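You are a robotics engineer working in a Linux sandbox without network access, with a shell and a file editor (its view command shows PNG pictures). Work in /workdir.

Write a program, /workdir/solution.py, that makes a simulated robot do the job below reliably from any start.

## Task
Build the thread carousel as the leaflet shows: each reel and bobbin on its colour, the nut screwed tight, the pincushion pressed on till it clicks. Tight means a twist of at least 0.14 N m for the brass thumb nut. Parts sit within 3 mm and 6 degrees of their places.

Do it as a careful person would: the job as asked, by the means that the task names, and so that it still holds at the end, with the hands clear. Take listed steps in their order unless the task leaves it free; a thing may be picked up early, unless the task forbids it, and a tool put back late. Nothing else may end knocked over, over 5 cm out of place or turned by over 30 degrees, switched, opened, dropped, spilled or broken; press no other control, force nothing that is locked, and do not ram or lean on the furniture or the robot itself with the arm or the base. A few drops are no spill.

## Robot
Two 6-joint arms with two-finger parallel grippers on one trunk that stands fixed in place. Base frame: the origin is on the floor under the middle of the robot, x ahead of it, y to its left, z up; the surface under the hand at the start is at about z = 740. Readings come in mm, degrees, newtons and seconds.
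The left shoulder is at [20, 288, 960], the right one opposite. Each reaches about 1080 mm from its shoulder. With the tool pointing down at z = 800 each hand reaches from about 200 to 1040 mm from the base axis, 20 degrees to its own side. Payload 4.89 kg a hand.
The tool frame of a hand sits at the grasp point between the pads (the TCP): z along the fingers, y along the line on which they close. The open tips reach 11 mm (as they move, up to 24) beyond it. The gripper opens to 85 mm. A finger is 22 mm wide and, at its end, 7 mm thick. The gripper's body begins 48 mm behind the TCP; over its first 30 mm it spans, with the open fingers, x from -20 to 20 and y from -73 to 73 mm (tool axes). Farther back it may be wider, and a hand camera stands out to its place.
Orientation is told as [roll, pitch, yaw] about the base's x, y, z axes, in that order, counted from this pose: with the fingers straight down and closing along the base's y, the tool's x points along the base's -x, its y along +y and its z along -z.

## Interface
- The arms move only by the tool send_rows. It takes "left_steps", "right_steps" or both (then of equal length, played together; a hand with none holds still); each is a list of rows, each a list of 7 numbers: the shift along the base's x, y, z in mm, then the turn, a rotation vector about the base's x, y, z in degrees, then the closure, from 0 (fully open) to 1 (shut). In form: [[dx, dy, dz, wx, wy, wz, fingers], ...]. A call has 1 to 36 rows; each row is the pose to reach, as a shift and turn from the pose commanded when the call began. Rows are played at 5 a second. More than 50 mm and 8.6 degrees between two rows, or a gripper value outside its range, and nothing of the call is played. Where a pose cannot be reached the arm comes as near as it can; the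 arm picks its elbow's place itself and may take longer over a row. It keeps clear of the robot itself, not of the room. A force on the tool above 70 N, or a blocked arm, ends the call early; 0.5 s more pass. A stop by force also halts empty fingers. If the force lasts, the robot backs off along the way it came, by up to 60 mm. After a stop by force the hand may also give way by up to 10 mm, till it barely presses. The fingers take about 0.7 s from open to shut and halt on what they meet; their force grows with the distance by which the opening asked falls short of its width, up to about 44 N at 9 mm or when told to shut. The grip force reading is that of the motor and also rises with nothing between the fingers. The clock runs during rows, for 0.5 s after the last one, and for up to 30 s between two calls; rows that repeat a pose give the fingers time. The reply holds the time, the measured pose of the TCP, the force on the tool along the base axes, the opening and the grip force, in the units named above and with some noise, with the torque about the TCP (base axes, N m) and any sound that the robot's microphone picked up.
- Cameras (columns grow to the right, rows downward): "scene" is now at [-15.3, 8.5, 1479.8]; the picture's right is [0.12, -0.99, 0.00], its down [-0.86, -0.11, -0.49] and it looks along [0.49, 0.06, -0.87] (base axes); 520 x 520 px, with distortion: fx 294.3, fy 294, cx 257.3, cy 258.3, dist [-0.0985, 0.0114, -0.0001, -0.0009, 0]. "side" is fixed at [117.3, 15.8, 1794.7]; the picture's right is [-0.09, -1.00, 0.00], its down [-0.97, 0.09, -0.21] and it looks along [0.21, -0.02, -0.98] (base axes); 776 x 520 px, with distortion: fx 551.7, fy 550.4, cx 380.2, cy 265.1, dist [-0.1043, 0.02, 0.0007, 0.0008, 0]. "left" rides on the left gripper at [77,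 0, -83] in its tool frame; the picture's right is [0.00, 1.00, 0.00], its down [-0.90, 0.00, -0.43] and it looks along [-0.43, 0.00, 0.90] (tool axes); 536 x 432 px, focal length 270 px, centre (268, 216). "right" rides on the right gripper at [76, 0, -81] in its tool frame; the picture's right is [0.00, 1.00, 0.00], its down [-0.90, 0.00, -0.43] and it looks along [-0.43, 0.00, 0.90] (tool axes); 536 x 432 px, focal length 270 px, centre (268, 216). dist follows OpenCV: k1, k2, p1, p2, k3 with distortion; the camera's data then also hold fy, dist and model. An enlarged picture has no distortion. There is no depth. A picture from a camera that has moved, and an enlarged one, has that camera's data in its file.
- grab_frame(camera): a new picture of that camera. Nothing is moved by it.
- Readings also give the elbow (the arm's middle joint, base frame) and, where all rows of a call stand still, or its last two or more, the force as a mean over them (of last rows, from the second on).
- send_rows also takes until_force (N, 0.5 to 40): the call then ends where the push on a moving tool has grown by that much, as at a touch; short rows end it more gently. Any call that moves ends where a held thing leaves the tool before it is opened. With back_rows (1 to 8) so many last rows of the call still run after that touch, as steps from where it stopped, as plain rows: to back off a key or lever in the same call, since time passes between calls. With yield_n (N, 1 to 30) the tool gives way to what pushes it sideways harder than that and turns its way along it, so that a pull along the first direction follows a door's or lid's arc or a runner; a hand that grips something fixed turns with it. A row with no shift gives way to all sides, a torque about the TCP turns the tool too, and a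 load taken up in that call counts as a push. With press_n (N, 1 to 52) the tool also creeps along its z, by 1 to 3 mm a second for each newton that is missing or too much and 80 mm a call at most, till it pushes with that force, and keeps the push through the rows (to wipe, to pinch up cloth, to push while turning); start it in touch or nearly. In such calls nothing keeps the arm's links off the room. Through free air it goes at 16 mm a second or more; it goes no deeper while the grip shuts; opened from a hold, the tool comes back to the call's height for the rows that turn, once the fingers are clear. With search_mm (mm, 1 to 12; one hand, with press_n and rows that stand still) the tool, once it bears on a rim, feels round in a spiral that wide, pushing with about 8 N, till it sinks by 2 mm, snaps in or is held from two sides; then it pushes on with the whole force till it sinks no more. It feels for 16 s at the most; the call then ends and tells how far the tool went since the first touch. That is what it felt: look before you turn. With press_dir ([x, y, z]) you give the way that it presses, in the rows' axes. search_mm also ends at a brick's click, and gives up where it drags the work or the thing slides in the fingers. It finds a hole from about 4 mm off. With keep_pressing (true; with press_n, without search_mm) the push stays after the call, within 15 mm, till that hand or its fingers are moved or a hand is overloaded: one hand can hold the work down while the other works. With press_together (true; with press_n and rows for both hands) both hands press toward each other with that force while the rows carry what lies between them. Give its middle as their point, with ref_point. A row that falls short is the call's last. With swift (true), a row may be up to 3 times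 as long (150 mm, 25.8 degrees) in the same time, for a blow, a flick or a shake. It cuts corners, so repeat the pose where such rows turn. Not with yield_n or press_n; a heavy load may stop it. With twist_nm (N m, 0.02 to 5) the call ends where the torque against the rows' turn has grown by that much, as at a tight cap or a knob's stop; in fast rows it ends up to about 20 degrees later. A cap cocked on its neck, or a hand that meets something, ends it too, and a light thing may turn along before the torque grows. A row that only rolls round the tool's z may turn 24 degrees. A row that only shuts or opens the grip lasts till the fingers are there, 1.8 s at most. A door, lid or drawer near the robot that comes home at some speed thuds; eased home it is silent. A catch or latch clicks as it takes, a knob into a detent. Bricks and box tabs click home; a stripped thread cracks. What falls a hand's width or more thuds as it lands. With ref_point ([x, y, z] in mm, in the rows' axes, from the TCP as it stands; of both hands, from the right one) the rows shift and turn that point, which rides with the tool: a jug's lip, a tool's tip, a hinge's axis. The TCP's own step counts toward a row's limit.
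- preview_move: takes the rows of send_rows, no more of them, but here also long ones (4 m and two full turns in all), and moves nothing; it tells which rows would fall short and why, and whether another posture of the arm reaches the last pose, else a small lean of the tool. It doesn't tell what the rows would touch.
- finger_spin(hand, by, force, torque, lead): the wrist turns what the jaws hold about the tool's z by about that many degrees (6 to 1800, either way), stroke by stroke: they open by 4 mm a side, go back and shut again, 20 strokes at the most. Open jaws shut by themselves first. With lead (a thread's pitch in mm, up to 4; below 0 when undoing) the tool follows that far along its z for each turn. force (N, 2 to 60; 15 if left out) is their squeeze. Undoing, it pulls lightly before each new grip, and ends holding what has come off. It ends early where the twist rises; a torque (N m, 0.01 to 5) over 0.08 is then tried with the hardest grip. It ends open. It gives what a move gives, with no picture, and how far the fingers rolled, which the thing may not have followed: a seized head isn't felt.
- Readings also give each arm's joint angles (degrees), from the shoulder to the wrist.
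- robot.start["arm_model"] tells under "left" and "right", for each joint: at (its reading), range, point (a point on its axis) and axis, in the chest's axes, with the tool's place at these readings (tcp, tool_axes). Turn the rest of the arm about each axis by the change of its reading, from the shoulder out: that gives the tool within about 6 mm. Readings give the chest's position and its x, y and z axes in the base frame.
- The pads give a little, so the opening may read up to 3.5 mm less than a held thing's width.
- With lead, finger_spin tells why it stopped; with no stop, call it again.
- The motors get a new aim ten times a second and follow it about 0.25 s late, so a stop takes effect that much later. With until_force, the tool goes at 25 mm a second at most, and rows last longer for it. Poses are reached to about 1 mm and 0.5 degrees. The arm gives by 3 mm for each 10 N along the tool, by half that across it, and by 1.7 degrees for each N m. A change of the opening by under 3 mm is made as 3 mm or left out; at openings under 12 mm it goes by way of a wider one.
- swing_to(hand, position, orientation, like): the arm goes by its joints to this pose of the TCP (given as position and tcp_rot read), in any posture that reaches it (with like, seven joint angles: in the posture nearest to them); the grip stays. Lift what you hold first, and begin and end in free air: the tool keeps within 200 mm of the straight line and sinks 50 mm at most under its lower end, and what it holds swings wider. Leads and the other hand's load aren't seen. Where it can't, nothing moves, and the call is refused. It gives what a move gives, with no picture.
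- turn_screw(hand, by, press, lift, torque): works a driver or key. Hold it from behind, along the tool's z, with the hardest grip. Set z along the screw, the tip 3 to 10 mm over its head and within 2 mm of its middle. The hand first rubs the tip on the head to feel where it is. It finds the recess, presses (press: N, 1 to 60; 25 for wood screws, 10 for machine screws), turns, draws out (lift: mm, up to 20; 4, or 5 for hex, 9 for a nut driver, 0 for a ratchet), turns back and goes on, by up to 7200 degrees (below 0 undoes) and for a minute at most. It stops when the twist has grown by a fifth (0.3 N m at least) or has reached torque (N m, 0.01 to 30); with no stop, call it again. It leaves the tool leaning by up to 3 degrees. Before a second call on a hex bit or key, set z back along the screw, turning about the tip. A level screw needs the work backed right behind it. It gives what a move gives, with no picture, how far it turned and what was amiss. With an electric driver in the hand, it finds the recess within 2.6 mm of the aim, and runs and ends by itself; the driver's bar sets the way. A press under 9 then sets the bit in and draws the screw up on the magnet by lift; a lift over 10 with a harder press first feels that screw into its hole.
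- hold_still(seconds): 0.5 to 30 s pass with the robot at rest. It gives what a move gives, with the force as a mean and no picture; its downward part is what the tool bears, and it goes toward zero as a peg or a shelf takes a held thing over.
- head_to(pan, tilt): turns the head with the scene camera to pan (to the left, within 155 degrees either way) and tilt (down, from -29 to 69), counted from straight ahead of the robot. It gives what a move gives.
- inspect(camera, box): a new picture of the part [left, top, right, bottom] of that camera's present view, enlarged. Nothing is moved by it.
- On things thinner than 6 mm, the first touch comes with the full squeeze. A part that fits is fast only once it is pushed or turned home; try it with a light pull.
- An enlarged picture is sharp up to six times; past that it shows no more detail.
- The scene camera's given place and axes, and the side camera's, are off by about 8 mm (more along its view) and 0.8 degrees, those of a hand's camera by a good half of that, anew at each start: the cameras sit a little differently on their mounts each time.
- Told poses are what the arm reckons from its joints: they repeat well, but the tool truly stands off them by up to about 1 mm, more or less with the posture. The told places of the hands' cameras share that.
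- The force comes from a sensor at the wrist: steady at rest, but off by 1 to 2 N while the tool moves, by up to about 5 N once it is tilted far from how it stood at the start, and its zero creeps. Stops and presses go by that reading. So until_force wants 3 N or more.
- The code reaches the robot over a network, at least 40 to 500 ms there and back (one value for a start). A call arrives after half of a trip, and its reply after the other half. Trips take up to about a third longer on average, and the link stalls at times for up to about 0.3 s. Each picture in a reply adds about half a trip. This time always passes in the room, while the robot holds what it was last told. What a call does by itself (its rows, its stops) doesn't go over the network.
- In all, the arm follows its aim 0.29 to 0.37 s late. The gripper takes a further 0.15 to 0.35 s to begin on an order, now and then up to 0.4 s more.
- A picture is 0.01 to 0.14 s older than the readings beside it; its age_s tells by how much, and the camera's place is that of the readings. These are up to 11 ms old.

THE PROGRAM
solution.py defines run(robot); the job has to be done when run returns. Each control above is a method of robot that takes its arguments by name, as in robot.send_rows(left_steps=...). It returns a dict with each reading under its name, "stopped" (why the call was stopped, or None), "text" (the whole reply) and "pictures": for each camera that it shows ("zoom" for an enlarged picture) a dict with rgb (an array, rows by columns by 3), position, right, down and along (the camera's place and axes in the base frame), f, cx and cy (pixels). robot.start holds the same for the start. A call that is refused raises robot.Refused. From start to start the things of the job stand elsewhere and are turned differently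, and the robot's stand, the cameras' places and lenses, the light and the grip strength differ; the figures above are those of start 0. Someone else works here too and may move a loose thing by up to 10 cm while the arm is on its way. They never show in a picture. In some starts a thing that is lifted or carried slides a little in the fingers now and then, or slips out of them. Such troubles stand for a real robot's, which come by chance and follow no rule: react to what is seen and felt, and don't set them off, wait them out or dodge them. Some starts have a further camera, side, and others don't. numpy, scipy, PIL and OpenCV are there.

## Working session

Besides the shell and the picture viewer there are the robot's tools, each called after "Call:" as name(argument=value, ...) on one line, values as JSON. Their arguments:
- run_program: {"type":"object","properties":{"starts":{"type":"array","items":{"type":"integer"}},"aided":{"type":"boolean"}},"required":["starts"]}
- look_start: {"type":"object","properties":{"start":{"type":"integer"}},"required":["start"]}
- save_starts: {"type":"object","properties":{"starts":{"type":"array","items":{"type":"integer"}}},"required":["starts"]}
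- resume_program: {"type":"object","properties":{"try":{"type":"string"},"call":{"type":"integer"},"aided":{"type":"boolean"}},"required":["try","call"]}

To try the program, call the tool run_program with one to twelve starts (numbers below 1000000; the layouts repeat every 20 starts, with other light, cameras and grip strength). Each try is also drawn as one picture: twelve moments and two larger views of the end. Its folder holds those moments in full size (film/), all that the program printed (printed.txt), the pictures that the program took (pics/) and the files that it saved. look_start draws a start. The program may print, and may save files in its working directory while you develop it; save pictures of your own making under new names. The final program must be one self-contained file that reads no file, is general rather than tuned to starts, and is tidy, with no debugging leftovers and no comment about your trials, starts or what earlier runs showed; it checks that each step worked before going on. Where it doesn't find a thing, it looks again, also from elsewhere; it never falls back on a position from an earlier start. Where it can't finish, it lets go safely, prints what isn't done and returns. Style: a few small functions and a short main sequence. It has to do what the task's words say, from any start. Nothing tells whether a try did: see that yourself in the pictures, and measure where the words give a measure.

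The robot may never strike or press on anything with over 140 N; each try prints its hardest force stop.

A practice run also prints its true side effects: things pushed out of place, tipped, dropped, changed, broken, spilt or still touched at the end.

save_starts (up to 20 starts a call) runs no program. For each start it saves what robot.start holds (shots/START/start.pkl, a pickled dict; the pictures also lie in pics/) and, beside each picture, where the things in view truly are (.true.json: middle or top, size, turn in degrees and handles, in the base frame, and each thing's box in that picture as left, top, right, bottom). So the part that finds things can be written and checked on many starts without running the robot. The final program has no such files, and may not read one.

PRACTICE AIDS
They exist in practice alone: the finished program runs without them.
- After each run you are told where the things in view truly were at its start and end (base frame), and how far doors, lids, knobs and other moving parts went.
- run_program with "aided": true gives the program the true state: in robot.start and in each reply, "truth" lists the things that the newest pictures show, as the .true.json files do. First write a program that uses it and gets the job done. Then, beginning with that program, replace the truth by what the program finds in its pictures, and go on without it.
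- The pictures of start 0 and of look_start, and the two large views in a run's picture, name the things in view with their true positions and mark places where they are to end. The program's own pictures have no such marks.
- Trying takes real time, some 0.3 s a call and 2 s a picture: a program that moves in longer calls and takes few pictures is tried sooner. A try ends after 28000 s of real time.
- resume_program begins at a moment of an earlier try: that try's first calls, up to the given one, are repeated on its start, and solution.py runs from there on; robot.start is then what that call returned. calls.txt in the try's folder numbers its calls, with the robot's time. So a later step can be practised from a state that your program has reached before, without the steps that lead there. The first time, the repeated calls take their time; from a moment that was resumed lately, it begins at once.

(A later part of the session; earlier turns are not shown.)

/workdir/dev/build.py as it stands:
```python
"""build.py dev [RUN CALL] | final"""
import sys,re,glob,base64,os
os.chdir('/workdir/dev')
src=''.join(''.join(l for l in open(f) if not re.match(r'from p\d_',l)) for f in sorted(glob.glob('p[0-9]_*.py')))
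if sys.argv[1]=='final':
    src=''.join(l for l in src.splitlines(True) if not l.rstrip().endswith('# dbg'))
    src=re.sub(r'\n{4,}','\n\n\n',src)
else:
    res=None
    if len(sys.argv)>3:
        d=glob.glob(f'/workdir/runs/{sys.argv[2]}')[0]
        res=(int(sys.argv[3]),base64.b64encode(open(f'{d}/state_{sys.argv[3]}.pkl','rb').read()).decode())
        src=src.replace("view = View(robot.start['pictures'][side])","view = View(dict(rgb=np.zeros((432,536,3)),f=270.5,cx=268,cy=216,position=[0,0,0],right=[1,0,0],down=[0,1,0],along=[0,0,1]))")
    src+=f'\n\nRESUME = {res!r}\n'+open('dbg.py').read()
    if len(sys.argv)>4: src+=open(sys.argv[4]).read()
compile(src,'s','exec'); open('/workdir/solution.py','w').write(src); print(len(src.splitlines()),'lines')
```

View /tmp/a.png

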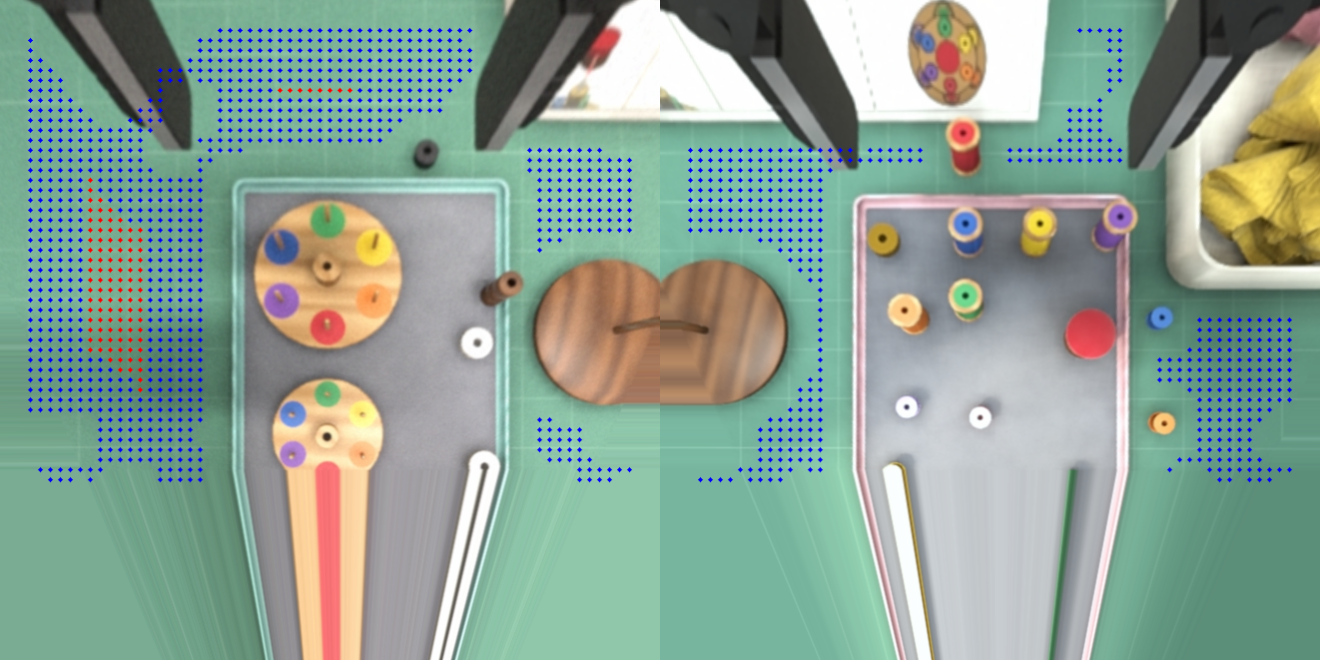

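```bash
cd /workdir && wc -l dev/p*.py dev/dbg.py dev/build.py && cat dev/p1_vision.py
```

```text
  413 dev/p1_vision.py
   83 dev/p2_fit.py
  171 dev/p3_hand.py
  208 dev/p4_bench.py
  397 dev/p5_steps.py
   40 dev/dbg.py
   16 dev/build.py
 1328 total
"""Builds the thread carousel in the leaflet's order, guided by the hand cameras and the wrist force.

Lengths are in mm, angles in degrees. A pose is (TCP position, yaw, tilt); a positive tilt raises
the camera's side of the hand. A part's place is the middle of its top face.
"""
from collections import namedtuple
from dataclasses import dataclass, replace

import cv2
import numpy as np
from scipy.ndimage import gaussian_filter1d, maximum_filter
from scipy.optimize import least_squares, linear_sum_assignment
from scipy.spatial.transform import Rotation
import pickle, time  # dbg
np.set_printoptions(precision=2, suppress=True, linewidth=200)  # dbg
LOG = [None, 0.]  # dbg
def log(*a):  # dbg
    LOG[0] = LOG[0] or open('log.txt', 'w')  # dbg
    print(f'{LOG[1]:6.1f}', *[round(float(x), 2) if isinstance(x, (float, np.floating)) else x for x in a], file=LOG[0], flush=True)  # dbg

UP = np.array([0., 0., 1.])
TABLE = 740.        # height of the mat
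TRAY_FLOOR = 5.     # height of a tray's floor over the mat
TIP = TABLE + 173   # height of the spindle's tip
TRAVEL = TIP + 67   # TCP height at which anything held clears the spindle
PITCH = 1.25        # of the spindle's thread
TIGHT = .14         # the twist that the nut needs, in N m

# depth: how far the fingertips go below the top face; circles: radii of the edges on that face, of
# which the first lies lower by chamfer or is rounded by bulge; arcs: (radius, depth) of edges that
# show on the near side. A turntable is known by its hub, the pincushion by its widest ring.
Shape = namedtuple('Shape', 'radius height depth circles arcs chamfer bulge', defaults=[(), 0, 0])
KINDS = {
    'ring': Shape(15, 10, 8, (15, 4.45), [(15, 9.1)], .9),
    'spacer': Shape(11, 40, 12, (11, 4.45), [(10, 0), (11, 39)], 1),
    'collar': Shape(12, 12, 9.5, (12, 4.45), [(12, 11.15)], .85),
    'nut': Shape(15, 15, 11, (14.7, 4.27), [(14.7, 10.1)]),
    'reel': Shape(15, 38, 17, (14.95, 10.9, 3.25), [(14.95, 36.8)], .65),
    'bobbin': Shape(10.25, 12, 9.6, (10.25, 2.97), [(10.25, 11.6)]),
    'pincushion': Shape(22.5, 27, 18, (22.5,), [(20, 26)], bulge=9),
    'large turntable': Shape(12.4, 28, 17.5, (12.3, 4.3), [(72, 21)]),
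    'small turntable': Shape(10.9, 26, 14, (10.6, 4.3), [(54, 20)]),
    'large patch': Shape(17.4, 8, 0, (17.4,)),
    'small patch': Shape(13.1, 7.5, 0, (13.1,)),
}
SPINDLE = Shape(4, 14, 0, (3.06,))
FOOT = Shape(71.5, 18, 0, (71.5,))
Disc = namedtuple('Disc', 'radius patch pitch peg')     # pitch: radius of the pegs' circle
DISCS = {'large turntable': Disc(71.5, KINDS['large patch'], 52, 28),
         'small turntable': Disc(54, KINDS['small patch'], 39.3, 10)}
HUES = {'red': 356, 'orange': 26, 'yellow': 52, 'green': 126, 'blue': 218, 'purple': 282}
COLOURS = list(HUES)    # as they follow each other on a turntable, anticlockwise

Pose = namedtuple('Pose', 'at yaw tilt')
Fit = namedtuple('Fit', 'top axis support')     # support: the share of the outline that shows


class Trouble(Exception):
    """A step didn't work out and is worth another try."""


@dataclass(eq=False)
class Part:
    kind: str
    top: np.ndarray
    tint: complex = 0
    colour: str = None
    yaw: float = 0.     # a turntable's: the direction of its red peg
    hold: Fit = None    # how it sits in a hand, in the tool's axes

    @property
    def shape(self):
        return KINDS[self.kind]

    @property
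    def spread(self):
        return DISCS[self.kind].radius if self.kind in DISCS else self.shape.radius

    def patch(self, colour):
        """The middle of a turntable's patch of that colour."""
        disc = DISCS[self.kind]
        return (self.top - (self.shape.height - disc.patch.height) * UP
                + disc.pitch * heading(self.yaw + 60 * COLOURS.index(colour)))

    def gripped(self, tcp, tool):
        """The part as a hand holds it that grips it there."""
        return replace(self, hold=Fit(tool.T @ (self.top - tcp), tool.T @ UP, 1))

    def placing(self, bottom, yaw):
        """The pose at which the held part stands upright with its lower face's middle at bottom."""
        top, axis, _ = self.hold
        tilt = np.degrees(np.arctan2(axis[0], -axis[2]))
        return Pose(bottom - axes(yaw, tilt) @ (top - self.shape.height * axis), yaw, tilt)


# ---------------------------------------------------------------- geometry

def unit(vectors):
    return vectors / np.linalg.norm(vectors, axis=-1, keepdims=True)


def spin(vector):
    return Rotation.from_rotvec(vector, degrees=True).as_matrix()


def turn_between(old, new):
    return Rotation.from_matrix(new @ old.T).as_rotvec(degrees=True)


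def axes(yaw, tilt=0., roll=0.):
    """The tool's axes as columns."""
    return Rotation.from_euler('xyz', [roll, tilt, yaw], degrees=True).as_matrix() * [-1, 1, -1]


def heading(angle):
    a = np.radians(angle)
    return np.stack([np.cos(a), np.sin(a), 0 * a], -1)


def bearing(vector):
    return np.degrees(np.arctan2(vector[1], vector[0]))


def wrap(angle):
    return (angle + 180) % 360 - 180


def apart(a, b):
    return np.linalg.norm((a - b)[..., :2], axis=-1)


def at_height(point, z):
    return np.array([point[0], point[1], z], float)


def grid(centre, half, res):
    t = np.arange(-round(half / res), round(half / res) + 1) * res
    x, y = np.meshgrid(t, t, indexing='ij')
    return np.stack([x, y, 0 * x], -1) + centre


def vertex(a, b, c):
    """Offset of the peak of a parabola through three samples."""
    return np.clip((a - c) / (2 * (a + c - 2 * b) - 1e-9), -1, 1)


# ---------------------------------------------------------------- pictures

class View:
    """A picture and its camera; fix is the camera's offset (shift, turn) from its told pose."""

    def __init__(self, picture, fix=np.zeros(6), told=None):
        self.rgb = np.asarray(picture['rgb'], np.float32)
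        self.f = picture['f']
        self.centre = np.array([picture['cx'], picture['cy']]) - .5
        self.dist = picture.get('dist', (0, 0))
        self.told = told or (np.array(picture['position']),
                             np.array([picture[k] for k in ('right', 'down', 'along')]).T)
        self.mend(fix)

    def mend(self, fix):
        self.eye = self.told[0] + self.told[1] @ fix[:3]
        self.axes = self.told[1] @ spin(fix[3:])

    def project(self, points):
        q = (points - self.eye) @ self.axes
        q = q[..., :2] / np.maximum(q[..., 2:], 1e-3)
        r2 = np.minimum((q * q).sum(-1, keepdims=True), 2)
        return q * (1 + r2 * (self.dist[0] + r2 * self.dist[1])) * self.f + self.centre

    def shows(self, pixels):
        return ((pixels > 3) & (pixels < np.array(self.rgb.shape[1::-1]) - 4)).all(-1)

    def read(self, pixels, image=None):
        return cv2.remap(self.rgb if image is None else image, pixels.astype(np.float32), None,
                         cv2.INTER_LINEAR, borderMode=cv2.BORDER_REPLICATE)

    def sample(self, points, image=None):
        return self.read(self.project(points), image)

    def ray(self, pixel):
        return unit(self.axes @ np.append((pixel - self.centre) / self.f, 1))

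    def point(self, pixel, z):
        d = self.ray(pixel)
        return self.eye + d * (z - self.eye[2]) / d[2]

    def grain(self, point):
        """The size of a pixel at a point."""
        return np.linalg.norm(point - self.eye) / self.f

    def plan(self, centre, half, res):
        """The picture redrawn on the level plane through centre, and that plane's points."""
        points = grid(centre, half, res)
        blur = .4 * res / self.grain(centre)
        return self.sample(points, cv2.GaussianBlur(self.rgb, (0, 0), blur)), points


def edge_field(image, floor=2.):
    """Edge directions as doubled angles (cos, sin), of length 1 on the crest of a clear edge."""
    image = cv2.GaussianBlur(16 * np.sqrt(image + 8), (0, 0), .6)
    gx, gy = cv2.Sobel(image, -1, 0, 1) / 8, cv2.Sobel(image, -1, 1, 0) / 8
    norm = cv2.dilate((gx * gx + gy * gy).sum(-1), np.ones((3, 3))) + floor ** 2
    return (gx * gx - gy * gy).sum(-1) / norm, (2 * gx * gy).sum(-1) / norm


def match(field, points, normals):
    """How well an outline (points in pixels, with normals) fits an edge field at each place."""
    n = int(np.abs(points).max()) + 3
    cell, angle = np.floor(points + n).astype(int), 2 * np.arctan2(normals[:, 1], normals[:, 0])
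    score = 0
    for layer, wave in zip(field, (np.cos(angle), np.sin(angle))):
        kernel = np.zeros((2 * n + 1, 2 * n + 1), np.float32)
        for corner in ((0, 0), (0, 1), (1, 0), (1, 1)):
            share = np.prod(1 - np.abs(points + n - cell - corner), 1)
            np.add.at(kernel, tuple((cell + corner).T), share * wave / len(points))
        score = score + cv2.filter2D(layer, -1, kernel, borderType=cv2.BORDER_CONSTANT)
    return score


def match_circles(field, radii):
    normals = heading(np.arange(0, 360, 3.))[:, :2]
    return match(field, np.vstack([r * normals for r in radii]), np.vstack([normals] * len(radii)))


def peaks(score, points, least, spacing):
    """The local maxima of a score map as (score, point), the best first."""
    res = points[1, 0, 0] - points[0, 0, 0]
    best = (score == maximum_filter(score, int(spacing / res))) & (score > least)
    found = [(score[i, j], points[i, j] + res * np.array(
        [vertex(*score[i - 1:i + 2, j]), vertex(*score[i, j - 1:j + 2]), 0]))
        for i, j in np.argwhere(best[1:-1, 1:-1]) + 1]
    return sorted(found, key=lambda peak: -peak[0])


def tint(rgb):
    """Colours as complex numbers: the angle is the hue, the length the saturation."""
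    r, g, b = np.moveaxis(rgb, -1, 0)
    return (r - (g + b) / 2 + .866j * (g - b)) / (rgb.max(-1) + 8)


def hue_gap(shade, hue):
    return abs(wrap(np.angle(shade, deg=True) - hue))


def triangulate(sights):
    """The point nearest to the rays of (view, pixel) pairs."""
    across = [np.eye(3) - np.outer(ray, ray) for ray in (view.ray(pixel) for view, pixel in sights)]
    return np.linalg.solve(sum(across), sum(a @ view.eye for a, (view, _) in zip(across, sights)))


# ---------------------------------------------------------------- finding things

def find_foot(view):
    """The middle of the foot in a picture of the whole table: a brown disc ringed by green mat."""
    image, points = view.plan(np.array([600, 0, TABLE + 16]), 520, 4)
    brown = np.clip((image[..., 0] - image[..., 1]) / (image[..., :2].sum(-1) + 8), -.08, .08) / .08
    r = np.linalg.norm(grid(0, 92, 4), axis=-1)
    inside, around = (r < 66) / (r < 66).sum(), (abs(r - 86) < 6) / (abs(r - 86) < 6).sum()
    found = peaks(cv2.filter2D(brown, -1, inside - around), points, 1.2, 80)
    return found[0][1] if found else None


def sightings(view, centre):
    """Everything round in a picture that may be a part's top: (kind, score, pixel)."""
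    image, points = view.plan(at_height(centre, TABLE + 15), 290, 1)
    field, found = edge_field(image), []
    for kind, size in KINDS.items():
        scale = (view.eye[2] - TABLE - 15) / (view.eye[2] - TABLE - 3 - size.height)
        score = match_circles(field, scale * np.array(size.circles))
        found += [(kind, s, view.project(p)) for s, p in peaks(score, points, .36, 14)]
    return found


def tracks(views, seen, tolerance, least):
    """Groups the sightings of one thing in several views: (kind, summed score, sights)."""
    found = []
    for kind, size in KINDS.items():
        rest = sorted(((score, view, pixel, view.point(pixel, TABLE + 3 + size.height))
                       for view, sights in zip(views, seen) for k, score, pixel in sights
                       if k == kind and score > least), key=lambda s: -s[0])
        while rest:
            near = apart(np.array([s[3] for s in rest]), rest[0][3]) < tolerance
            best = {s[1]: s for s, close in zip(rest[::-1], near[::-1]) if close}.values()
            found.append((kind, sum(s[0] for s in best), [s[1:3] for s in best]))
            rest = [s for s, close in zip(rest, near) if not close]
    return found


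def pad_edges(views, tcp, tool):
    """Where the far edge and the tip of each open pad show: (pixel, point, normal) in tool axes."""
    grey = np.mean([np.sqrt(view.rgb.mean(-1) + 8) for view in views], 0) ** 2
    t, found = np.arange(-8, 8.1, .2), []
    for y in (-42.6, 42.6):
        for mid, out, along in np.array([[[-11, y, -7], [-1, 0, 0], [0, 0, 11]],
                                         [[0, y, 11], [0, 0, 1], [4, 0, 0]]]):
            strip = mid + t[:, None, None] * out + np.linspace(-1, 1, 21)[:, None] * along
            rise = gaussian_filter1d(views[0].sample(strip @ tool.T + tcp, grey).mean(1), 2, order=1)
            i = np.argmax(rise[1:-1]) + 1
            edge = mid + (t[i] + .2 * vertex(*rise[i - 1:i + 2])) * out
            found.append((views[0].project(tool @ edge + tcp), mid, out))
    return found


def calibrate(views, seen, tcp, tool):
    """The camera's offset that makes the views agree with each other and with the open fingers."""
    things = [sights for _, _, sights in tracks(views, seen, 18, .52) if len(sights) > 2]
    if len(things) < 4:
        raise Trouble('too few parts in view to check the camera by')

    def misfit(fix, pads):
        for view in views:
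            view.mend(fix)
        errors = [fix / [5, 5, 5, .5, .5, .5]]
        for sights in things:
            point = triangulate(sights)
            errors += [np.arcsinh(2 * (view.project(point) - pixel)) / 1.5 for view, pixel in sights]
        for pixel, mid, out in pads:
            eye, ray = tool.T @ (views[0].eye - tcp), tool.T @ views[0].ray(pixel)
            errors.append([(eye + ray * (mid[1] - eye[1]) / ray[1] - mid) @ out / .25])
        return np.concatenate(errors)

    fix, pads = np.zeros(6), []
    for _ in range(3):
        fix = least_squares(misfit, fix, loss='soft_l1', args=(pads,)).x
        e = misfit(fix, pads)  # dbg
        pads = pad_edges(views, tcp, tool)
    log('calib', fix, len(things), np.median(abs(e)), e[-4:] * .25)  # dbg
    return fix


def wheel(views, kind, top):
    """The direction of a turntable's red patch, and how well its six colours show there."""
    disc, yaws = DISCS[kind], np.arange(0, 360, .5)
    patch = disc.patch
    middles = (top - (KINDS[kind].height - patch.height) * UP
               + disc.pitch * heading(yaws[:, None] + 60 * np.arange(6)))
    hues = np.exp(-1j * np.radians(list(HUES.values())))[:, None]
    score = 0
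    for view in views:
        for share, weight in ((.55, .5), (.88, .5), (1.12, -1)):
            points = middles[:, :, None] + share * patch.radius * heading(np.arange(0, 360, 15.))
            shade = tint(view.sample(points.reshape(len(yaws), -1, 3))).reshape(len(yaws), 6, -1)
            score = score + weight * (shade * hues).real.mean((1, 2)) / len(views)
    return yaws[np.argmax(score)], score.max()


def top_colour(views, kind, top):
    """The tint and the brightness of a part, taken where the light doesn't wash it out."""
    size, pixels = KINDS[kind], []
    for view in views:
        side = heading(bearing(view.eye - top) + np.linspace(-40, 40, 12))
        pixels.append(view.sample(top + np.array([.62 * size.radius * heading(np.arange(0, 360, 30.)),
                                                  size.radius * side - .3 * size.height * UP])))
    pixels = np.reshape(pixels, (-1, 3))
    shades = tint(pixels)
    weights = (abs(shades) ** 2 + 1e-3) * np.where(pixels.max(1) > 250, .2, 1)
    return np.average(shades, weights=weights), np.median(pixels.max(1))


def looks_like(kind, shade, light):
    if kind == 'ring':
        return abs(shade) < .35 and light > 100
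    if kind == 'collar':
        return abs(shade) < .35 and light < 135
    hue, spread, least = {'spacer': (20, 25, .15), 'nut': (45, 17, .35),
                          'pincushion': (356, 20, .25)}.get(kind, (0, 180, .17))
    return abs(shade) > least and hue_gap(shade, hue) <= spread


def find_parts(views, seen):
    """The upright parts that several views agree on, the surest first."""
    candidates = []
    for kind, score, sights in tracks(views, seen, 7, 0):
        if len(sights) < 2 or 'patch' in kind:
            continue
        part, showing = Part(kind, triangulate(sights)), [view for view, _ in sights]
        if abs(part.top[2] - KINDS[kind].height - TABLE - TRAY_FLOOR / 2) > 6.5:
            continue
        if kind in DISCS:
            part.yaw, fit = wheel(showing, kind, part.top)
            part.note = (score, fit)  # dbg
            if fit > .12:
                candidates.append((10 + fit, part))
        else:
            part.tint, light = top_colour(showing, kind, part.top)
            part.note = (score, len(sights), light)  # dbg
            if looks_like(kind, part.tint, light) and score / len(sights) > .46:
                candidates.append((score, part))
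    parts = []
    for _, part in sorted(candidates, key=lambda c: -c[0]):
        if all(apart(part.top, other.top) > part.spread + other.spread - 4 for other in parts):
            parts.append(part)
    return parts


def bare_mat(views, centre):
    """Points on the mat, each with the room that it has to the nearest rim or thing."""
    votes = 0
    for view in views:
        image, points = view.plan(at_height(centre, TABLE + 4), 330, 2)
        green = (hue_gap(tint(image), 150) < 35) & (abs(tint(image)) > .1)
        votes += green * view.shows(view.project(points)) * np.where(np.hypot(*edge_field(image, 9)) < .5, 1, -1)
    room = 2 * cv2.distanceTransform(np.pad(votes > 0, 1).astype(np.uint8), cv2.DIST_L2, 5)[1:-1, 1:-1]
    return list(zip(points[::5, ::5].reshape(-1, 3), room[::5, ::5].ravel()))


def name_colours(parts, colours):
    """Deals the colours out to the parts, each at most once."""
    gaps = np.array([[hue_gap(part.tint, HUES[c]) for c in colours] for part in parts])
    for i, j in zip(*linear_sum_assignment(np.minimum(gaps, 40).reshape(len(parts), len(colours)) ** 2)):
        parts[i].colour = colours[j] if gaps[i, j] < (16 if HUES[colours[j]] < 40 else 32) else None
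```

```bash
cd /workdir && cat dev/p2_fit.py dev/p3_hand.py
```

```text
from p1_vision import *  # dbg


# ---------------------------------------------------------------- measuring closely

def outline(shape, top, axis, eye):
    """Points on the edges of a thing that show from eye, and the edges' directions there."""
    across = np.cross(axis, eye - top + 1e-3)
    gap, angles = np.linalg.norm(across), np.radians(np.arange(0, 360, 5))[:, None]
    across /= gap
    out = np.cos(angles) * np.cross(across, axis) + np.sin(angles) * across
    along = np.cross(axis, out)
    rim = top - shape.chamfer * axis + (shape.circles[0] - shape.bulge) * out
    edges = [(rim + shape.bulge * unit(np.cross(along, eye - rim)), along)]
    edges += [(top + radius * out, along) for radius in shape.circles[1:]]
    for radius, depth in shape.arcs:
        shown = out[(gap * np.cos(angles[:, 0]) > radius + 8) | (radius > 2 * shape.radius)]
        edges.append((top - depth * axis + radius * shown, np.cross(axis, shown)))
    if shape is SPINDLE:
        down = np.linspace(2, shape.height, 30)[:, None] * axis
        edges += [(top + side * shape.radius * across - down, down) for side in (-1, 1)]
    points, along = (np.vstack(column) for column in zip(*edges))
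    clear = (abs(abs((points - top) @ across) - shape.radius) > 1.2) | (shape.depth == 0)   # of the pads
    return points[clear], along[clear]


def spot(view, shape, top, reach, axis=UP):
    """The places within reach of top, on its level, where a thing's outline fits: (score, top)."""
    res = max(shape.radius / 26, view.grain(top))
    edge, along = outline(shape, top, axis, view.eye)
    flat, ahead = ((view.eye - top + (p - view.eye) * (top - view.eye)[2] / (p - view.eye)[:, 2:])[:, :2]
                   for p in (edge, edge + .01 * along))
    image, points = view.plan(top, reach + np.abs(flat).max() + 3 * res, res)
    score = match(edge_field(image), flat / res, (ahead - flat)[:, ::-1] * [1, -1])
    return peaks(score * (apart(points, top) < reach), points, .1, 8 * res)


def nearest_edges(view, points, along, band):
    """The clearest edge within band of each point: (pixels, normals, weights)."""
    pixels = view.project(points)
    along = unit(view.project(points + .01 * along) - pixels)
    normals, t = along[:, ::-1] * [1, -1], np.arange(-round(band) - 3, round(band) + 3.1, .5)
    strips = np.mean([view.read((pixels + k * along)[:, None] + t[:, None] * normals[:, None])
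                      for k in (-2, -1, 0, 1, 2)], 0)
    rise = np.linalg.norm(gaussian_filter1d(strips, 2, axis=1, order=1), axis=-1)
    rise /= np.sqrt(strips.mean((1, 2)) + 30)[:, None]
    best = np.argmax((rise * (1 - .5 * (t / t[-1]) ** 2))[:, 4:-4], 1) + 4
    around = [rise[np.arange(len(best)), best + k] for k in (-1, 0, 1)]
    offsets = t[best] + .5 * vertex(*around)
    weights = view.shows(pixels) * around[1] ** 2 / (around[1] ** 2 + .01)
    return pixels + offsets[:, None] * normals, normals, weights


def refine(views, shape, top, axis=UP, lean=.01, rise=3.):
    """Fits a thing's outline to the edges; lean and rise tell how unsure its tilt and height are."""
    x = np.zeros(5)
    for band in (2, 1, .5, .5):
        turn, edges = spin([*x[3:], 0]), []
        for view in views:
            scale = max(.12, shape.radius / 120, .6 * view.grain(top)) / view.grain(top)
            points, along = outline(shape, top + x[:3], turn @ axis, view.eye)
            edges.append((view, scale, (points - top - x[:3]) @ turn,
                          *nearest_edges(view, points, along, 3 * band * scale)))

        def misses(x):
            return np.concatenate([((view.project(top + x[:3] + body @ spin([*x[3:], 0]).T) - pixels)
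                                    * normals).sum(1) / scale for view, scale, body, pixels, normals, _ in edges])

        weights = np.concatenate([edge[-1] for edge in edges])
        x = least_squares(lambda x: np.append(.25 * band * weights * np.arctan(1.5 * misses(x) / band),
                                              x[2:] / [rise, lean, lean] / 2), x).x
    return Fit(top + x[:3], spin([*x[3:], 0]) @ axis, np.mean(weights * (abs(misses(x)) < 1.5)))


def locate(view, shape, top, reach, rise=3., least=.38):
    """The top of an upright thing that should stand near top, or None."""
    found = spot(view, shape, top, reach)
    log('   spot', shape.radius, [(round(float(s), 2), p - top) for s, p in found[:2]])  # dbg
    if not found or found[0][0] < least:
        return None
    fit = refine([view], shape, found[0][1], rise=rise)
    log('   fit', fit.top, fit.top - top, fit.support)  # dbg
    return fit.top
from p2_fit import *  # dbg


# ---------------------------------------------------------------- the hands

def shifted(pose, shift):
    return pose._replace(at=pose.at + shift)


def aloft(pose):
    """The pose raised, if need be, to where the hand can go anywhere."""
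    return shifted(pose, max(0, TRAVEL + .8 * abs(pose.tilt) - pose.at[2]) * UP)


def fingertips(width):
    """How far the fingertips stand out beyond the TCP at an opening."""
    return np.sqrt(57.15 ** 2 - (width / 2 - 5.8) ** 2) - 32.85


class Hand:
    """An arm with its gripper and camera, and the part that it holds."""

    def __init__(self, robot, side):
        self.robot, self.side, self.sign = robot, side, 1 if side == 'left' else -1
        self.reading, self.width = robot.start, 85.2
        self.aim = self.tcp, self.tool      # the pose commanded
        self.fix, self.checked = np.zeros(6), False
        self.part = None                    # what it holds
        self.bumps = []                     # poses that it didn't get to
        view = View(robot.start['pictures'][side])
        self.mount = self.tool.T @ (view.eye - self.tcp), self.tool.T @ view.axes
        self.f, self.size = view.f, np.array(view.rgb.shape[1::-1])

    def read(self, name):
        return np.array(self.reading[f'{self.side}_{name}'], float)

    @property
    def tcp(self):
        return self.read('position')

    @property
    def tool(self):
        return axes(*self.read('tcp_rot')[::-1])

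    @property
    def pose(self):
        angles = Rotation.from_matrix(self.aim[1] * [-1, 1, -1]).as_euler('xyz', degrees=True)
        return Pose(self.aim[0], angles[2], angles[1])

    @property
    def lens(self):
        return self.mount[0] + self.mount[1] @ self.fix[:3]

    def posture(self, pose):
        """The arm's heading and the distance from its shoulder to its wrist at a pose."""
        along = axes(pose.yaw, pose.tilt)[:, 2]
        wrist = pose.at - 242 * along - [60, 420 * self.sign, 960]
        turn = bearing(wrist) + self.sign * np.degrees(np.arcsin(134 / max(apart(wrist, 0), 134)))
        link = np.array([-along[2], along @ heading(turn)])
        return turn, np.linalg.norm([wrist @ heading(turn), wrist[2]] - 100 * link / np.linalg.norm(link))

    def unwound(self, pose):
        """A pose's yaw as the wrist gets there."""
        turn = self.posture(pose)[0]
        return turn + wrap(pose.yaw - turn)

    def reaches(self, pose):
        return all(140 < stretch < 800 and abs(wrap(pose.yaw - turn)) < 155
                   for turn, stretch in map(self.posture, (pose, aloft(pose))))

    def call(self, control, **arguments):
        """Runs one of the robot's controls; tells whether it ran to its end. The measured pose
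        scatters about the commanded one, so it is only trusted fully where the two have parted."""
        try:
            self.reading = getattr(self.robot, control)(**arguments)
        except self.robot.Refused as refusal:
            raise Trouble(f'a move was refused: {refusal}')
        (at, tool), stopped = self.aim, self.reading['stopped']
        slip, turn = self.tcp - at, turn_between(tool, self.tool)
        share = 1 if stopped or max(np.linalg.norm(slip), np.linalg.norm(turn)) > 1.8 else .2
        self.aim = at + share * slip, spin(share * turn) @ tool
        return not stopped

    def send(self, way, **options):
        """Plays a list of (TCP position, tool axes); tells whether nothing stopped it."""
        for i in range(0, len(way), 21):
            rows = [[*(at - self.aim[0]), *turn_between(self.aim[1], tool), 1 - self.width / 85.2]
                    for at, tool in way[i:i + 21]]
            self.aim = way[i:i + 21][-1]
            if not self.call('send_rows', **{self.side + '_steps': np.array(rows).tolist()}, **options):
                return False
        return True

    def move(self, *poses, step=42, **options):
        """Goes straight from pose to pose; tells whether nothing stopped it."""
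        way, last = [], self.pose
        for pose in poses:
            a, b = (np.array([*p.at, self.unwound(p), p.tilt]) for p in (last, pose))
            count = max(np.linalg.norm((b - a)[:3]) / step, np.linalg.norm((b - a)[3:]) / 7.5)
            if count > .02:
                states = [*np.linspace(a, b, int(count) + 2)[1:], b]
                way += [(state[:3], axes(*state[3:])) for state in states]
            last = pose
        ok = self.send(way, **options)  # dbg
        if not way: return True  # dbg
        log('  move', self.side, poses[-1].at, poses[-1].yaw, poses[-1].tilt, 'err', self.tcp - poses[-1].at, wrap(self.read('tcp_rot') - [0, poses[-1].tilt, poses[-1].yaw]), 'F', self.read('contact_force'), 'w', float(self.read('grip_width')), '' if ok else 'STOP')  # dbg
        return ok  # dbg
        return self.send(way, **options)

    def go(self, *poses):
        """Moves through free air."""
        if not self.move(*poses) or np.linalg.norm(self.tcp - poses[-1].at) > 8:
            self.bumps.append(poses[-1])
            raise Trouble(f'the {self.side} hand was held up')

    def rise(self):
        self.go(aloft(self.pose))

    def travel(self, pose):
        self.go(aloft(self.pose), aloft(pose), pose)

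    def feel(self, pose, step=1.5, force=3.5):
        """Goes gently towards a pose; tells whether it got there untouched."""
        return self.move(pose, step=step, until_force=force)

    def grip(self, width):
        self.width = width
        self.send([self.aim])

    def view(self, point=None, half=None):
        """A picture; given a point, an enlarged one that shows half around it."""
        if point is None:
            picture = self.robot.grab_frame(camera=self.side)['pictures'][self.side]
        else:
            x, y, z = (self.tool.T @ (point - self.tcp) - self.lens) @ self.mount[1]
            extent = self.size / 2 * np.clip(2 * half * self.f / z / self.size[1], 1 / 6, 1)
            middle = np.clip(self.size / 2 + np.array([x, y]) * self.f / z, extent, self.size - extent)
            box = np.concatenate([middle - extent, middle + extent]).round().tolist()
            picture = self.robot.inspect(camera=self.side, box=box)['pictures']['zoom']
        keep(self, picture, (self.tcp + self.tool @ self.mount[0], self.tool @ self.mount[1]))  # dbg
        return View(picture, self.fix, (self.tcp + self.tool @ self.mount[0], self.tool @ self.mount[1]))

    def watching(self, point, yaw, tilt=0., distance=None):
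        """The pose with the camera straight over a point, or aimed at it from a distance."""
        tool = axes(yaw, tilt)
        if distance:
            return Pose(point - tool @ (self.lens + distance * self.mount[1][:, 2]), yaw, tilt)
        return aloft(Pose(at_height(point - tool @ self.lens, 0), yaw, tilt))

    def holding(self):
        """Whether the fingers are held apart by something."""
        return self.read('grip_width') > self.width + 3

    def check_hold(self):
        """Measures how the part sits between the fingers, where it may have slid."""
        part, shape, tool = self.part, self.part.shape, self.tool
        if not self.holding():
            raise Trouble('it has slipped out of the fingers')
        top, axis = self.tcp + tool @ part.hold.top, tool @ part.hold.axis
        view = self.view(top - axis * shape.height / 3, part.spread + 14)
        for rises, leans in (([0], [0]), (range(-12, 13, 3), range(-30, 31, 6))):
            guesses = [(score, place, leaning) for rise in rises
                       for leaning in (spin(lean * tool[:, 1]) @ axis for lean in leans)
                       for score, place in spot(view, shape, top + rise * UP, 16, leaning)[:1]]
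            score, place, leaning = max(guesses, key=lambda guess: guess[0], default=(0, top, axis))
            fit = refine([view], shape, place, leaning, lean=6)
            log('   hold', part.kind, score, tool.T @ (fit.top - self.tcp), 'moved', tool.T @ (fit.top - top), np.degrees(tool.T @ (fit.axis - axis)), np.degrees(fit.axis[:2]), fit.support)  # dbg
            if score > .3 and fit.support > .45:
                part.hold = Fit(tool.T @ (fit.top - self.tcp), tool.T @ fit.axis, fit.support)
                return
        raise Trouble('it sits askew between the fingers')
```

```bash
cd /workdir && cat dev/p4_bench.py dev/dbg.py dev/build.py
```

```text
from p3_hand import *  # dbg


# ---------------------------------------------------------------- the bench

YAWS = np.arange(-180, 180, 10.)
RESTS = {'nut': 8, 'pincushion': 3}     # how high these rest until they are screwed or pressed on
SURVEY = ((0, 13.5, -20), (75, -12.5, 0), (0, 0, 90), (-75, -12.5, 0))     # yaw, tilt, aim ahead


def solid(top, radius, height):
    """Points on the wall and the top of an upright cylinder."""
    rings = [(radius, depth) for depth in np.arange(0, height, 9)] + [(r, 0) for r in np.arange(0, radius, 8)]
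    return np.vstack([top - depth * UP + r * heading(np.linspace(0, 360, int(2 * r) + 2)[1:])
                      for r, depth in rings])


def body(part, held=False):
    """Points on a part; with held, without the place where it is gripped."""
    pieces = [np.zeros((0, 3)) if held else solid(part.top, part.shape.radius, part.shape.height)]
    if part.kind in DISCS:
        disc, patches = DISCS[part.kind], np.array([part.patch(colour) for colour in COLOURS])
        pieces += [solid(patch + disc.peg * UP, 2.2, disc.peg) for patch in patches]
        pieces += [] if held else [solid(patches.mean(0), disc.radius, 1)]
    return np.vstack(pieces)


def gripper(width):
    """One half of the hand as boxes in the tool's axes: (low corners, high corners, rounding)."""
    y, z = width / 2, fingertips(width)
    boxes = np.array([[-11, y, z - 38, 11, y + 7.5, z, 0],
                      [-8, y, z - 38, 8, y + 14, z - 5, 0],
                      [-8, y, z - 38, 8, y + 22, z - 18, 0],
                      [-20, 9, -48, 20, y + 20, z - 32, 0],
                      [-10, y, -48, 10, 70, z - 45, 0],
                      [-20, -73, -78, 20, 73, -48, 0],
                      [0, 0, -290, 0, 0, -70, 38],
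                      [-57, -22, -120, -30, 22, -80, 0],
                      [30, -14, -116, 99, 14, -80, 0]])
    return boxes[:, :3], boxes[:, 3:6], boxes[:, 6]


def clearance(pose, width, points):
    """The least distance between the hand at a pose and some points."""
    local = (points[apart(points, pose.at) < 115 + 3 * abs(pose.tilt)] - pose.at) @ axes(pose.yaw, pose.tilt)
    local[:, 1] = abs(local[:, 1])
    low, high, rounding = gripper(width)
    out = np.maximum(low - local[:, None], local[:, None] - high)
    return np.maximum(out[..., 2], np.where(rounding, np.hypot(out[..., 0], out[..., 1]) - rounding,
                                            np.maximum(out[..., 0], out[..., 1]))).min(initial=99)


class Bench:
    """What is known about the table: the spindle, the loose parts and those that are built in."""

    def __init__(self, robot):
        self.robot = robot
        self.hands = [Hand(robot, side) for side in ('left', 'right')]
        self.tip = None     # the spindle's tip
        self.home = None    # where the foot stood at first; the trays and the leaflet stand around it
        self.loose, self.built = [], []
        self.mat = []       # (point, room) on the bare mat

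    @property
    def level(self):
        """The height up to which the spindle is filled."""
        return TABLE + FOOT.height + sum(part.shape.height for part in self.built if not part.colour)

    def turntable(self):
        """The uppermost turntable on the spindle."""
        return next((part for part in self.built[::-1] if part.kind in DISCS), None)

    def seat(self, part):
        """Where a part's lower face comes to rest when it is put on."""
        if part.colour:
            return self.turntable().patch(part.colour)
        return at_height(self.tip, self.level + RESTS.get(part.kind, 0))

    def shift_carousel(self, tip):
        for part in self.built:
            part.top = part.top + at_height(tip - self.tip, 0)
        self.tip = at_height(tip, TIP)

    def obstacles(self, taken=None):
        return np.vstack([solid(self.tip, SPINDLE.radius, TIP - self.level),
                          solid(at_height(self.tip, TABLE + FOOT.height), FOOT.radius, 1),
                          *(body(part, taken is part) for part in self.loose + self.built)])

    def leeway(self, pose, width):
        """How far the hand keeps from the leaflet, which leans back behind the parts, and from the
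        wall at the table's left end."""
        low, high, rounding = gripper(width)
        corners = np.vstack([np.where(pick, low, high) * [1, side, 1] for pick in np.ndindex(2, 2, 2)
                             for side in (-1, 1)]) @ axes(pose.yaw, pose.tilt).T + pose.at
        front = max([self.home[0] + 190] + [part.top[0] + part.spread + 8 for part in self.loose])
        gaps = front + .3 * (corners[:, 2] - TABLE) - corners[:, 0] - np.tile(rounding, 16)
        before = (abs(corners[:, 1] - self.home[1]) < 230) & (corners[:, 2] < TABLE + 280)
        return gaps[before].min(initial=self.home[1] + 540 - corners[:, 1].max())

    def choose(self, hand, options, width, taken=None):
        """Of several (cost, poses), the poses that the hand reaches with the most room; or None."""
        points, ranked = self.obstacles(taken), []
        for cost, poses in options:
            if all(map(hand.reaches, poses)):
                room = min(clearance(pose, width, points) for pose in poses)
                cost += .012 * abs(hand.unwound(poses[0]) - hand.unwound(hand.pose))
                cost += sum(20 * np.cos(np.radians(bump.yaw - poses[0].yaw)) ** 8
                            for bump in hand.bumps if apart(bump.at, poses[0].at) < 25)
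                if room > .5:
                    gap = min(self.leeway(pose, width) for pose in poses)
                    ranked.append((cost - min(room, 7) - min(gap, 25) / 2, poses))
                    ranked[-1] += (cost, room, gap)  # dbg
        if ranked: log('   choose', len(ranked), *min(ranked, key=lambda r: r[0])[2:], min(ranked, key=lambda r: r[0])[1][0])  # dbg
        return min(ranked, key=lambda option: option[0])[1] if ranked else None

    def park(self, hand):
        place = np.array([430, 400 * hand.sign + (0 if self.home is None else self.home[1]), 1060])
        if np.linalg.norm(hand.tcp - place) > 40:
            hand.move(aloft(hand.pose), Pose(place, 0, 0))

    def use(self, hand):
        """Gets the other hand out of the way."""
        self.park(self.hands[hand is self.hands[0]])
        return hand

    def nearest_hand(self):
        """The hand that stretches the least to get to the spindle."""
        return min(self.hands, key=lambda hand: hand.posture(Pose(self.tip, 0, 0))[1])

    def look_down(self, hand, point, half=None):
        """A picture from straight over a point."""
        poses = self.choose(hand, [(abs(tilt), [hand.watching(point, yaw, tilt)])
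                                   for yaw in YAWS for tilt in (0, -20)], hand.width)
        if not poses:
            raise Trouble(f'the {hand.side} hand cannot look down on {point[:2].round()}')
        self.use(hand).travel(poses[0])
        return hand.view(point if half else None, half)

    def survey(self, hand, ahead=0, aside=275):
        """Looks at a stretch of the table from four sides and notes the parts on it."""
        centre, views = at_height(self.home + [ahead, aside * hand.sign, 0], TABLE), []
        hand.width = 85.2
        for yaw, tilt, aim in SURVEY:
            pose = aloft(hand.watching(centre + [aim, 0, 0], yaw, tilt, 360))
            self.use(hand).move(aloft(hand.pose), pose)
            views.insert(0, hand.view())
        seen = [sightings(view, centre) for view in views]
        if not hand.checked:
            hand.fix, hand.checked = calibrate(views, seen, hand.tcp, hand.tool), True
        self.mat += bare_mat(views, centre)
        found = [part for part in find_parts(views, seen) if apart(part.top, self.tip) > FOOT.radius]
        self.loose = found + [part for part in self.loose if np.abs(part.top - centre).max() > 170
                              and all(apart(part.top, new.top) > 18 for new in found)]
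        for kind in ('reel', 'bobbin'):
            done = [part.colour for part in self.built if part.kind == kind]
            name_colours([part for part in self.loose if part.kind == kind],
                         [colour for colour in COLOURS if colour not in done])
        for p in found: log('   part', p.kind, p.colour, p.top, int(np.angle(p.tint, deg=1)), abs(p.tint), p.yaw, np.array(p.note))  # dbg

    def find_carousel(self):
        """Looks down on the carousel to tell where it stands and how its upper turntable is turned."""
        hand, table = self.nearest_hand(), self.turntable()
        radius = DISCS[table.kind].radius if table else FOOT.radius
        height = table.patch('red')[2] if table else TABLE + FOOT.height
        for _ in range(3):
            view = self.look_down(hand, self.tip)
            found = [top for score, top in spot(view, Shape(radius, 0, 0, [radius]), at_height(self.tip, height), 125)
                     if score > .25 and all(apart(top, part.top) > radius for part in self.loose)]
            log('   carousel', found)  # dbg
            if not found:
                break
            off = apart(found[0], self.tip)
            self.shift_carousel(found[0])
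            if off < 35:
                if table:
                    table.yaw = wheel([view], table.kind, table.top)[0]
                return
        raise Trouble('the carousel is not to be seen')

    def get_bearings(self):
        """Finds the foot and the parts, and checks the hands' cameras on them."""
        self.home = find_foot(View(self.robot.start['pictures']['scene']))
        for hand in self.hands:
            hand.move(Pose(at_height(hand.tcp, 1100), 0, 0))
            self.park(hand)
        for pan, tilt in ((0, 55), (0, 40), (20, 50), (-20, 50)):
            if self.home is None:
                self.robot.head_to(pan=pan, tilt=tilt)
                self.home = find_foot(View(self.robot.grab_frame(camera='scene')['pictures']['scene']))
        if self.home is None:
            raise Trouble('the foot is not to be seen')
        self.tip = at_height(self.home, TIP)
        for hand in self.hands[::-1]:
            self.survey(hand)
        self.find_carousel()
        self.home = self.tip

    def find(self, kind, colour):
        """A loose part of that kind; if none is known, the hands look for it."""
        left, right = self.hands
        first, second = (right, left) if colour or kind in ('nut', 'pincushion') else (left, right)
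        for where in (None, (first,), (first, -90, 40), (second,), (first, -110, 330), (first, 110, 330)):
            if where:
                self.survey(*where)
            for part in self.loose:
                if (part.kind, part.colour) == (kind, colour):
                    return part
        raise Trouble('it is not to be seen')
import base64, re
class Spy:
    def __init__(s, robot):
        s.robot, s.start, s.n = robot, robot.start, RESUME[0] if RESUME else 0
        s.Refused = robot.Refused; s.truth = []
    def __getattr__(s, name):
        def f(**kw):
            r = getattr(s.robot, name)(**kw); s.n += 1
            LOG[1] = r.get('time', LOG[1])
            odd = [l for l in r['text'].split('\n') if not re.match(r'(left|right)_|time|chest|head pan', l) and l.strip() and 'changed by as much' not in l and 'joints allow' not in l and 'stops so far' not in l]
            if name in ('inspect', 'grab_frame'):
                if 'truth' in r: s.truth.append((s.n, r['truth'])); pickle.dump(s.truth, open('truth.pkl', 'wb'))
            elif odd: log('TEXT', s.n, name, odd)
            return r
        return f
def dump(o):
    if isinstance(o, Part): return dict(P={k: dump(v) for k, v in o.__dict__.items()})
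    if isinstance(o, Pose): return dict(Q=tuple(o))
    if isinstance(o, Fit): return dict(F=tuple(o))
    if isinstance(o, list): return [dump(x) for x in o]
    return o
def undump(o):
    if isinstance(o, dict) and 'P' in o:
        p = Part(o['P']['kind'], o['P']['top']); p.__dict__.update({k: undump(v) for k, v in o['P'].items()}); return p
    if isinstance(o, dict) and 'Q' in o: return Pose(*o['Q'])
    if isinstance(o, dict) and 'F' in o: return Fit(*o['F'])
    if isinstance(o, list): return [undump(x) for x in o]
    return o
def save(bench):
    n = bench.robot.n; log('SAVE', n)
    pickle.dump([{k: dump(v) for k, v in o.__dict__.items() if k not in ('robot', 'hands')} for o in (bench, *bench.hands)], open(f'state_{n}.pkl', 'wb')) if not [h.__dict__.__setitem__('reading', {k: v for k, v in h.reading.items() if k != 'pictures'}) for h in bench.hands] is None else 0
def restore(bench):
    for o, d in zip((bench, *bench.hands), pickle.loads(base64.b64decode(RESUME[1]))):
        o.__dict__.update({k: undump(v) for k, v in d.items()})

def keep(hand, p, told):
    import os
    os.makedirs('v', exist_ok=True); n = hand.robot.n; log('   pic', n)
    cv2.imwrite(f'v/{n:04d}.png', np.asarray(p['rgb'])[..., ::-1])
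    pickle.dump(dict(f=p['f'], cx=p['cx'], cy=p['cy'], told=told, fix=hand.fix, tcp=hand.tcp, tool=hand.tool, side=hand.side, hold=hand.part and tuple(hand.part.hold), kind=hand.part and hand.part.kind), open(f'v/{n:04d}.pkl', 'wb'))
"""build.py dev [RUN CALL] | final"""
import sys,re,glob,base64,os
os.chdir('/workdir/dev')
src=''.join(''.join(l for l in open(f) if not re.match(r'from p\d_',l)) for f in sorted(glob.glob('p[0-9]_*.py')))
if sys.argv[1]=='final':
    src=''.join(l for l in src.splitlines(True) if not l.rstrip().endswith('# dbg'))
    src=re.sub(r'\n{4,}','\n\n\n',src)
else:
    res=None
    if len(sys.argv)>3:
        d=glob.glob(f'/workdir/runs/{sys.argv[2]}')[0]
        res=(int(sys.argv[3]),base64.b64encode(open(f'{d}/state_{sys.argv[3]}.pkl','rb').read()).decode())
        src=src.replace("view = View(robot.start['pictures'][side])","view = View(dict(rgb=np.zeros((432,536,3)),f=270.5,cx=268,cy=216,position=[0,0,0],right=[1,0,0],down=[0,1,0],along=[0,0,1]))")
    src+=f'\n\nRESUME = {res!r}\n'+open('dbg.py').read()
    if len(sys.argv)>4: src+=open(sys.argv[4]).read()
compile(src,'s','exec'); open('/workdir/solution.py','w').write(src); print(len(src.splitlines()),'lines')
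```

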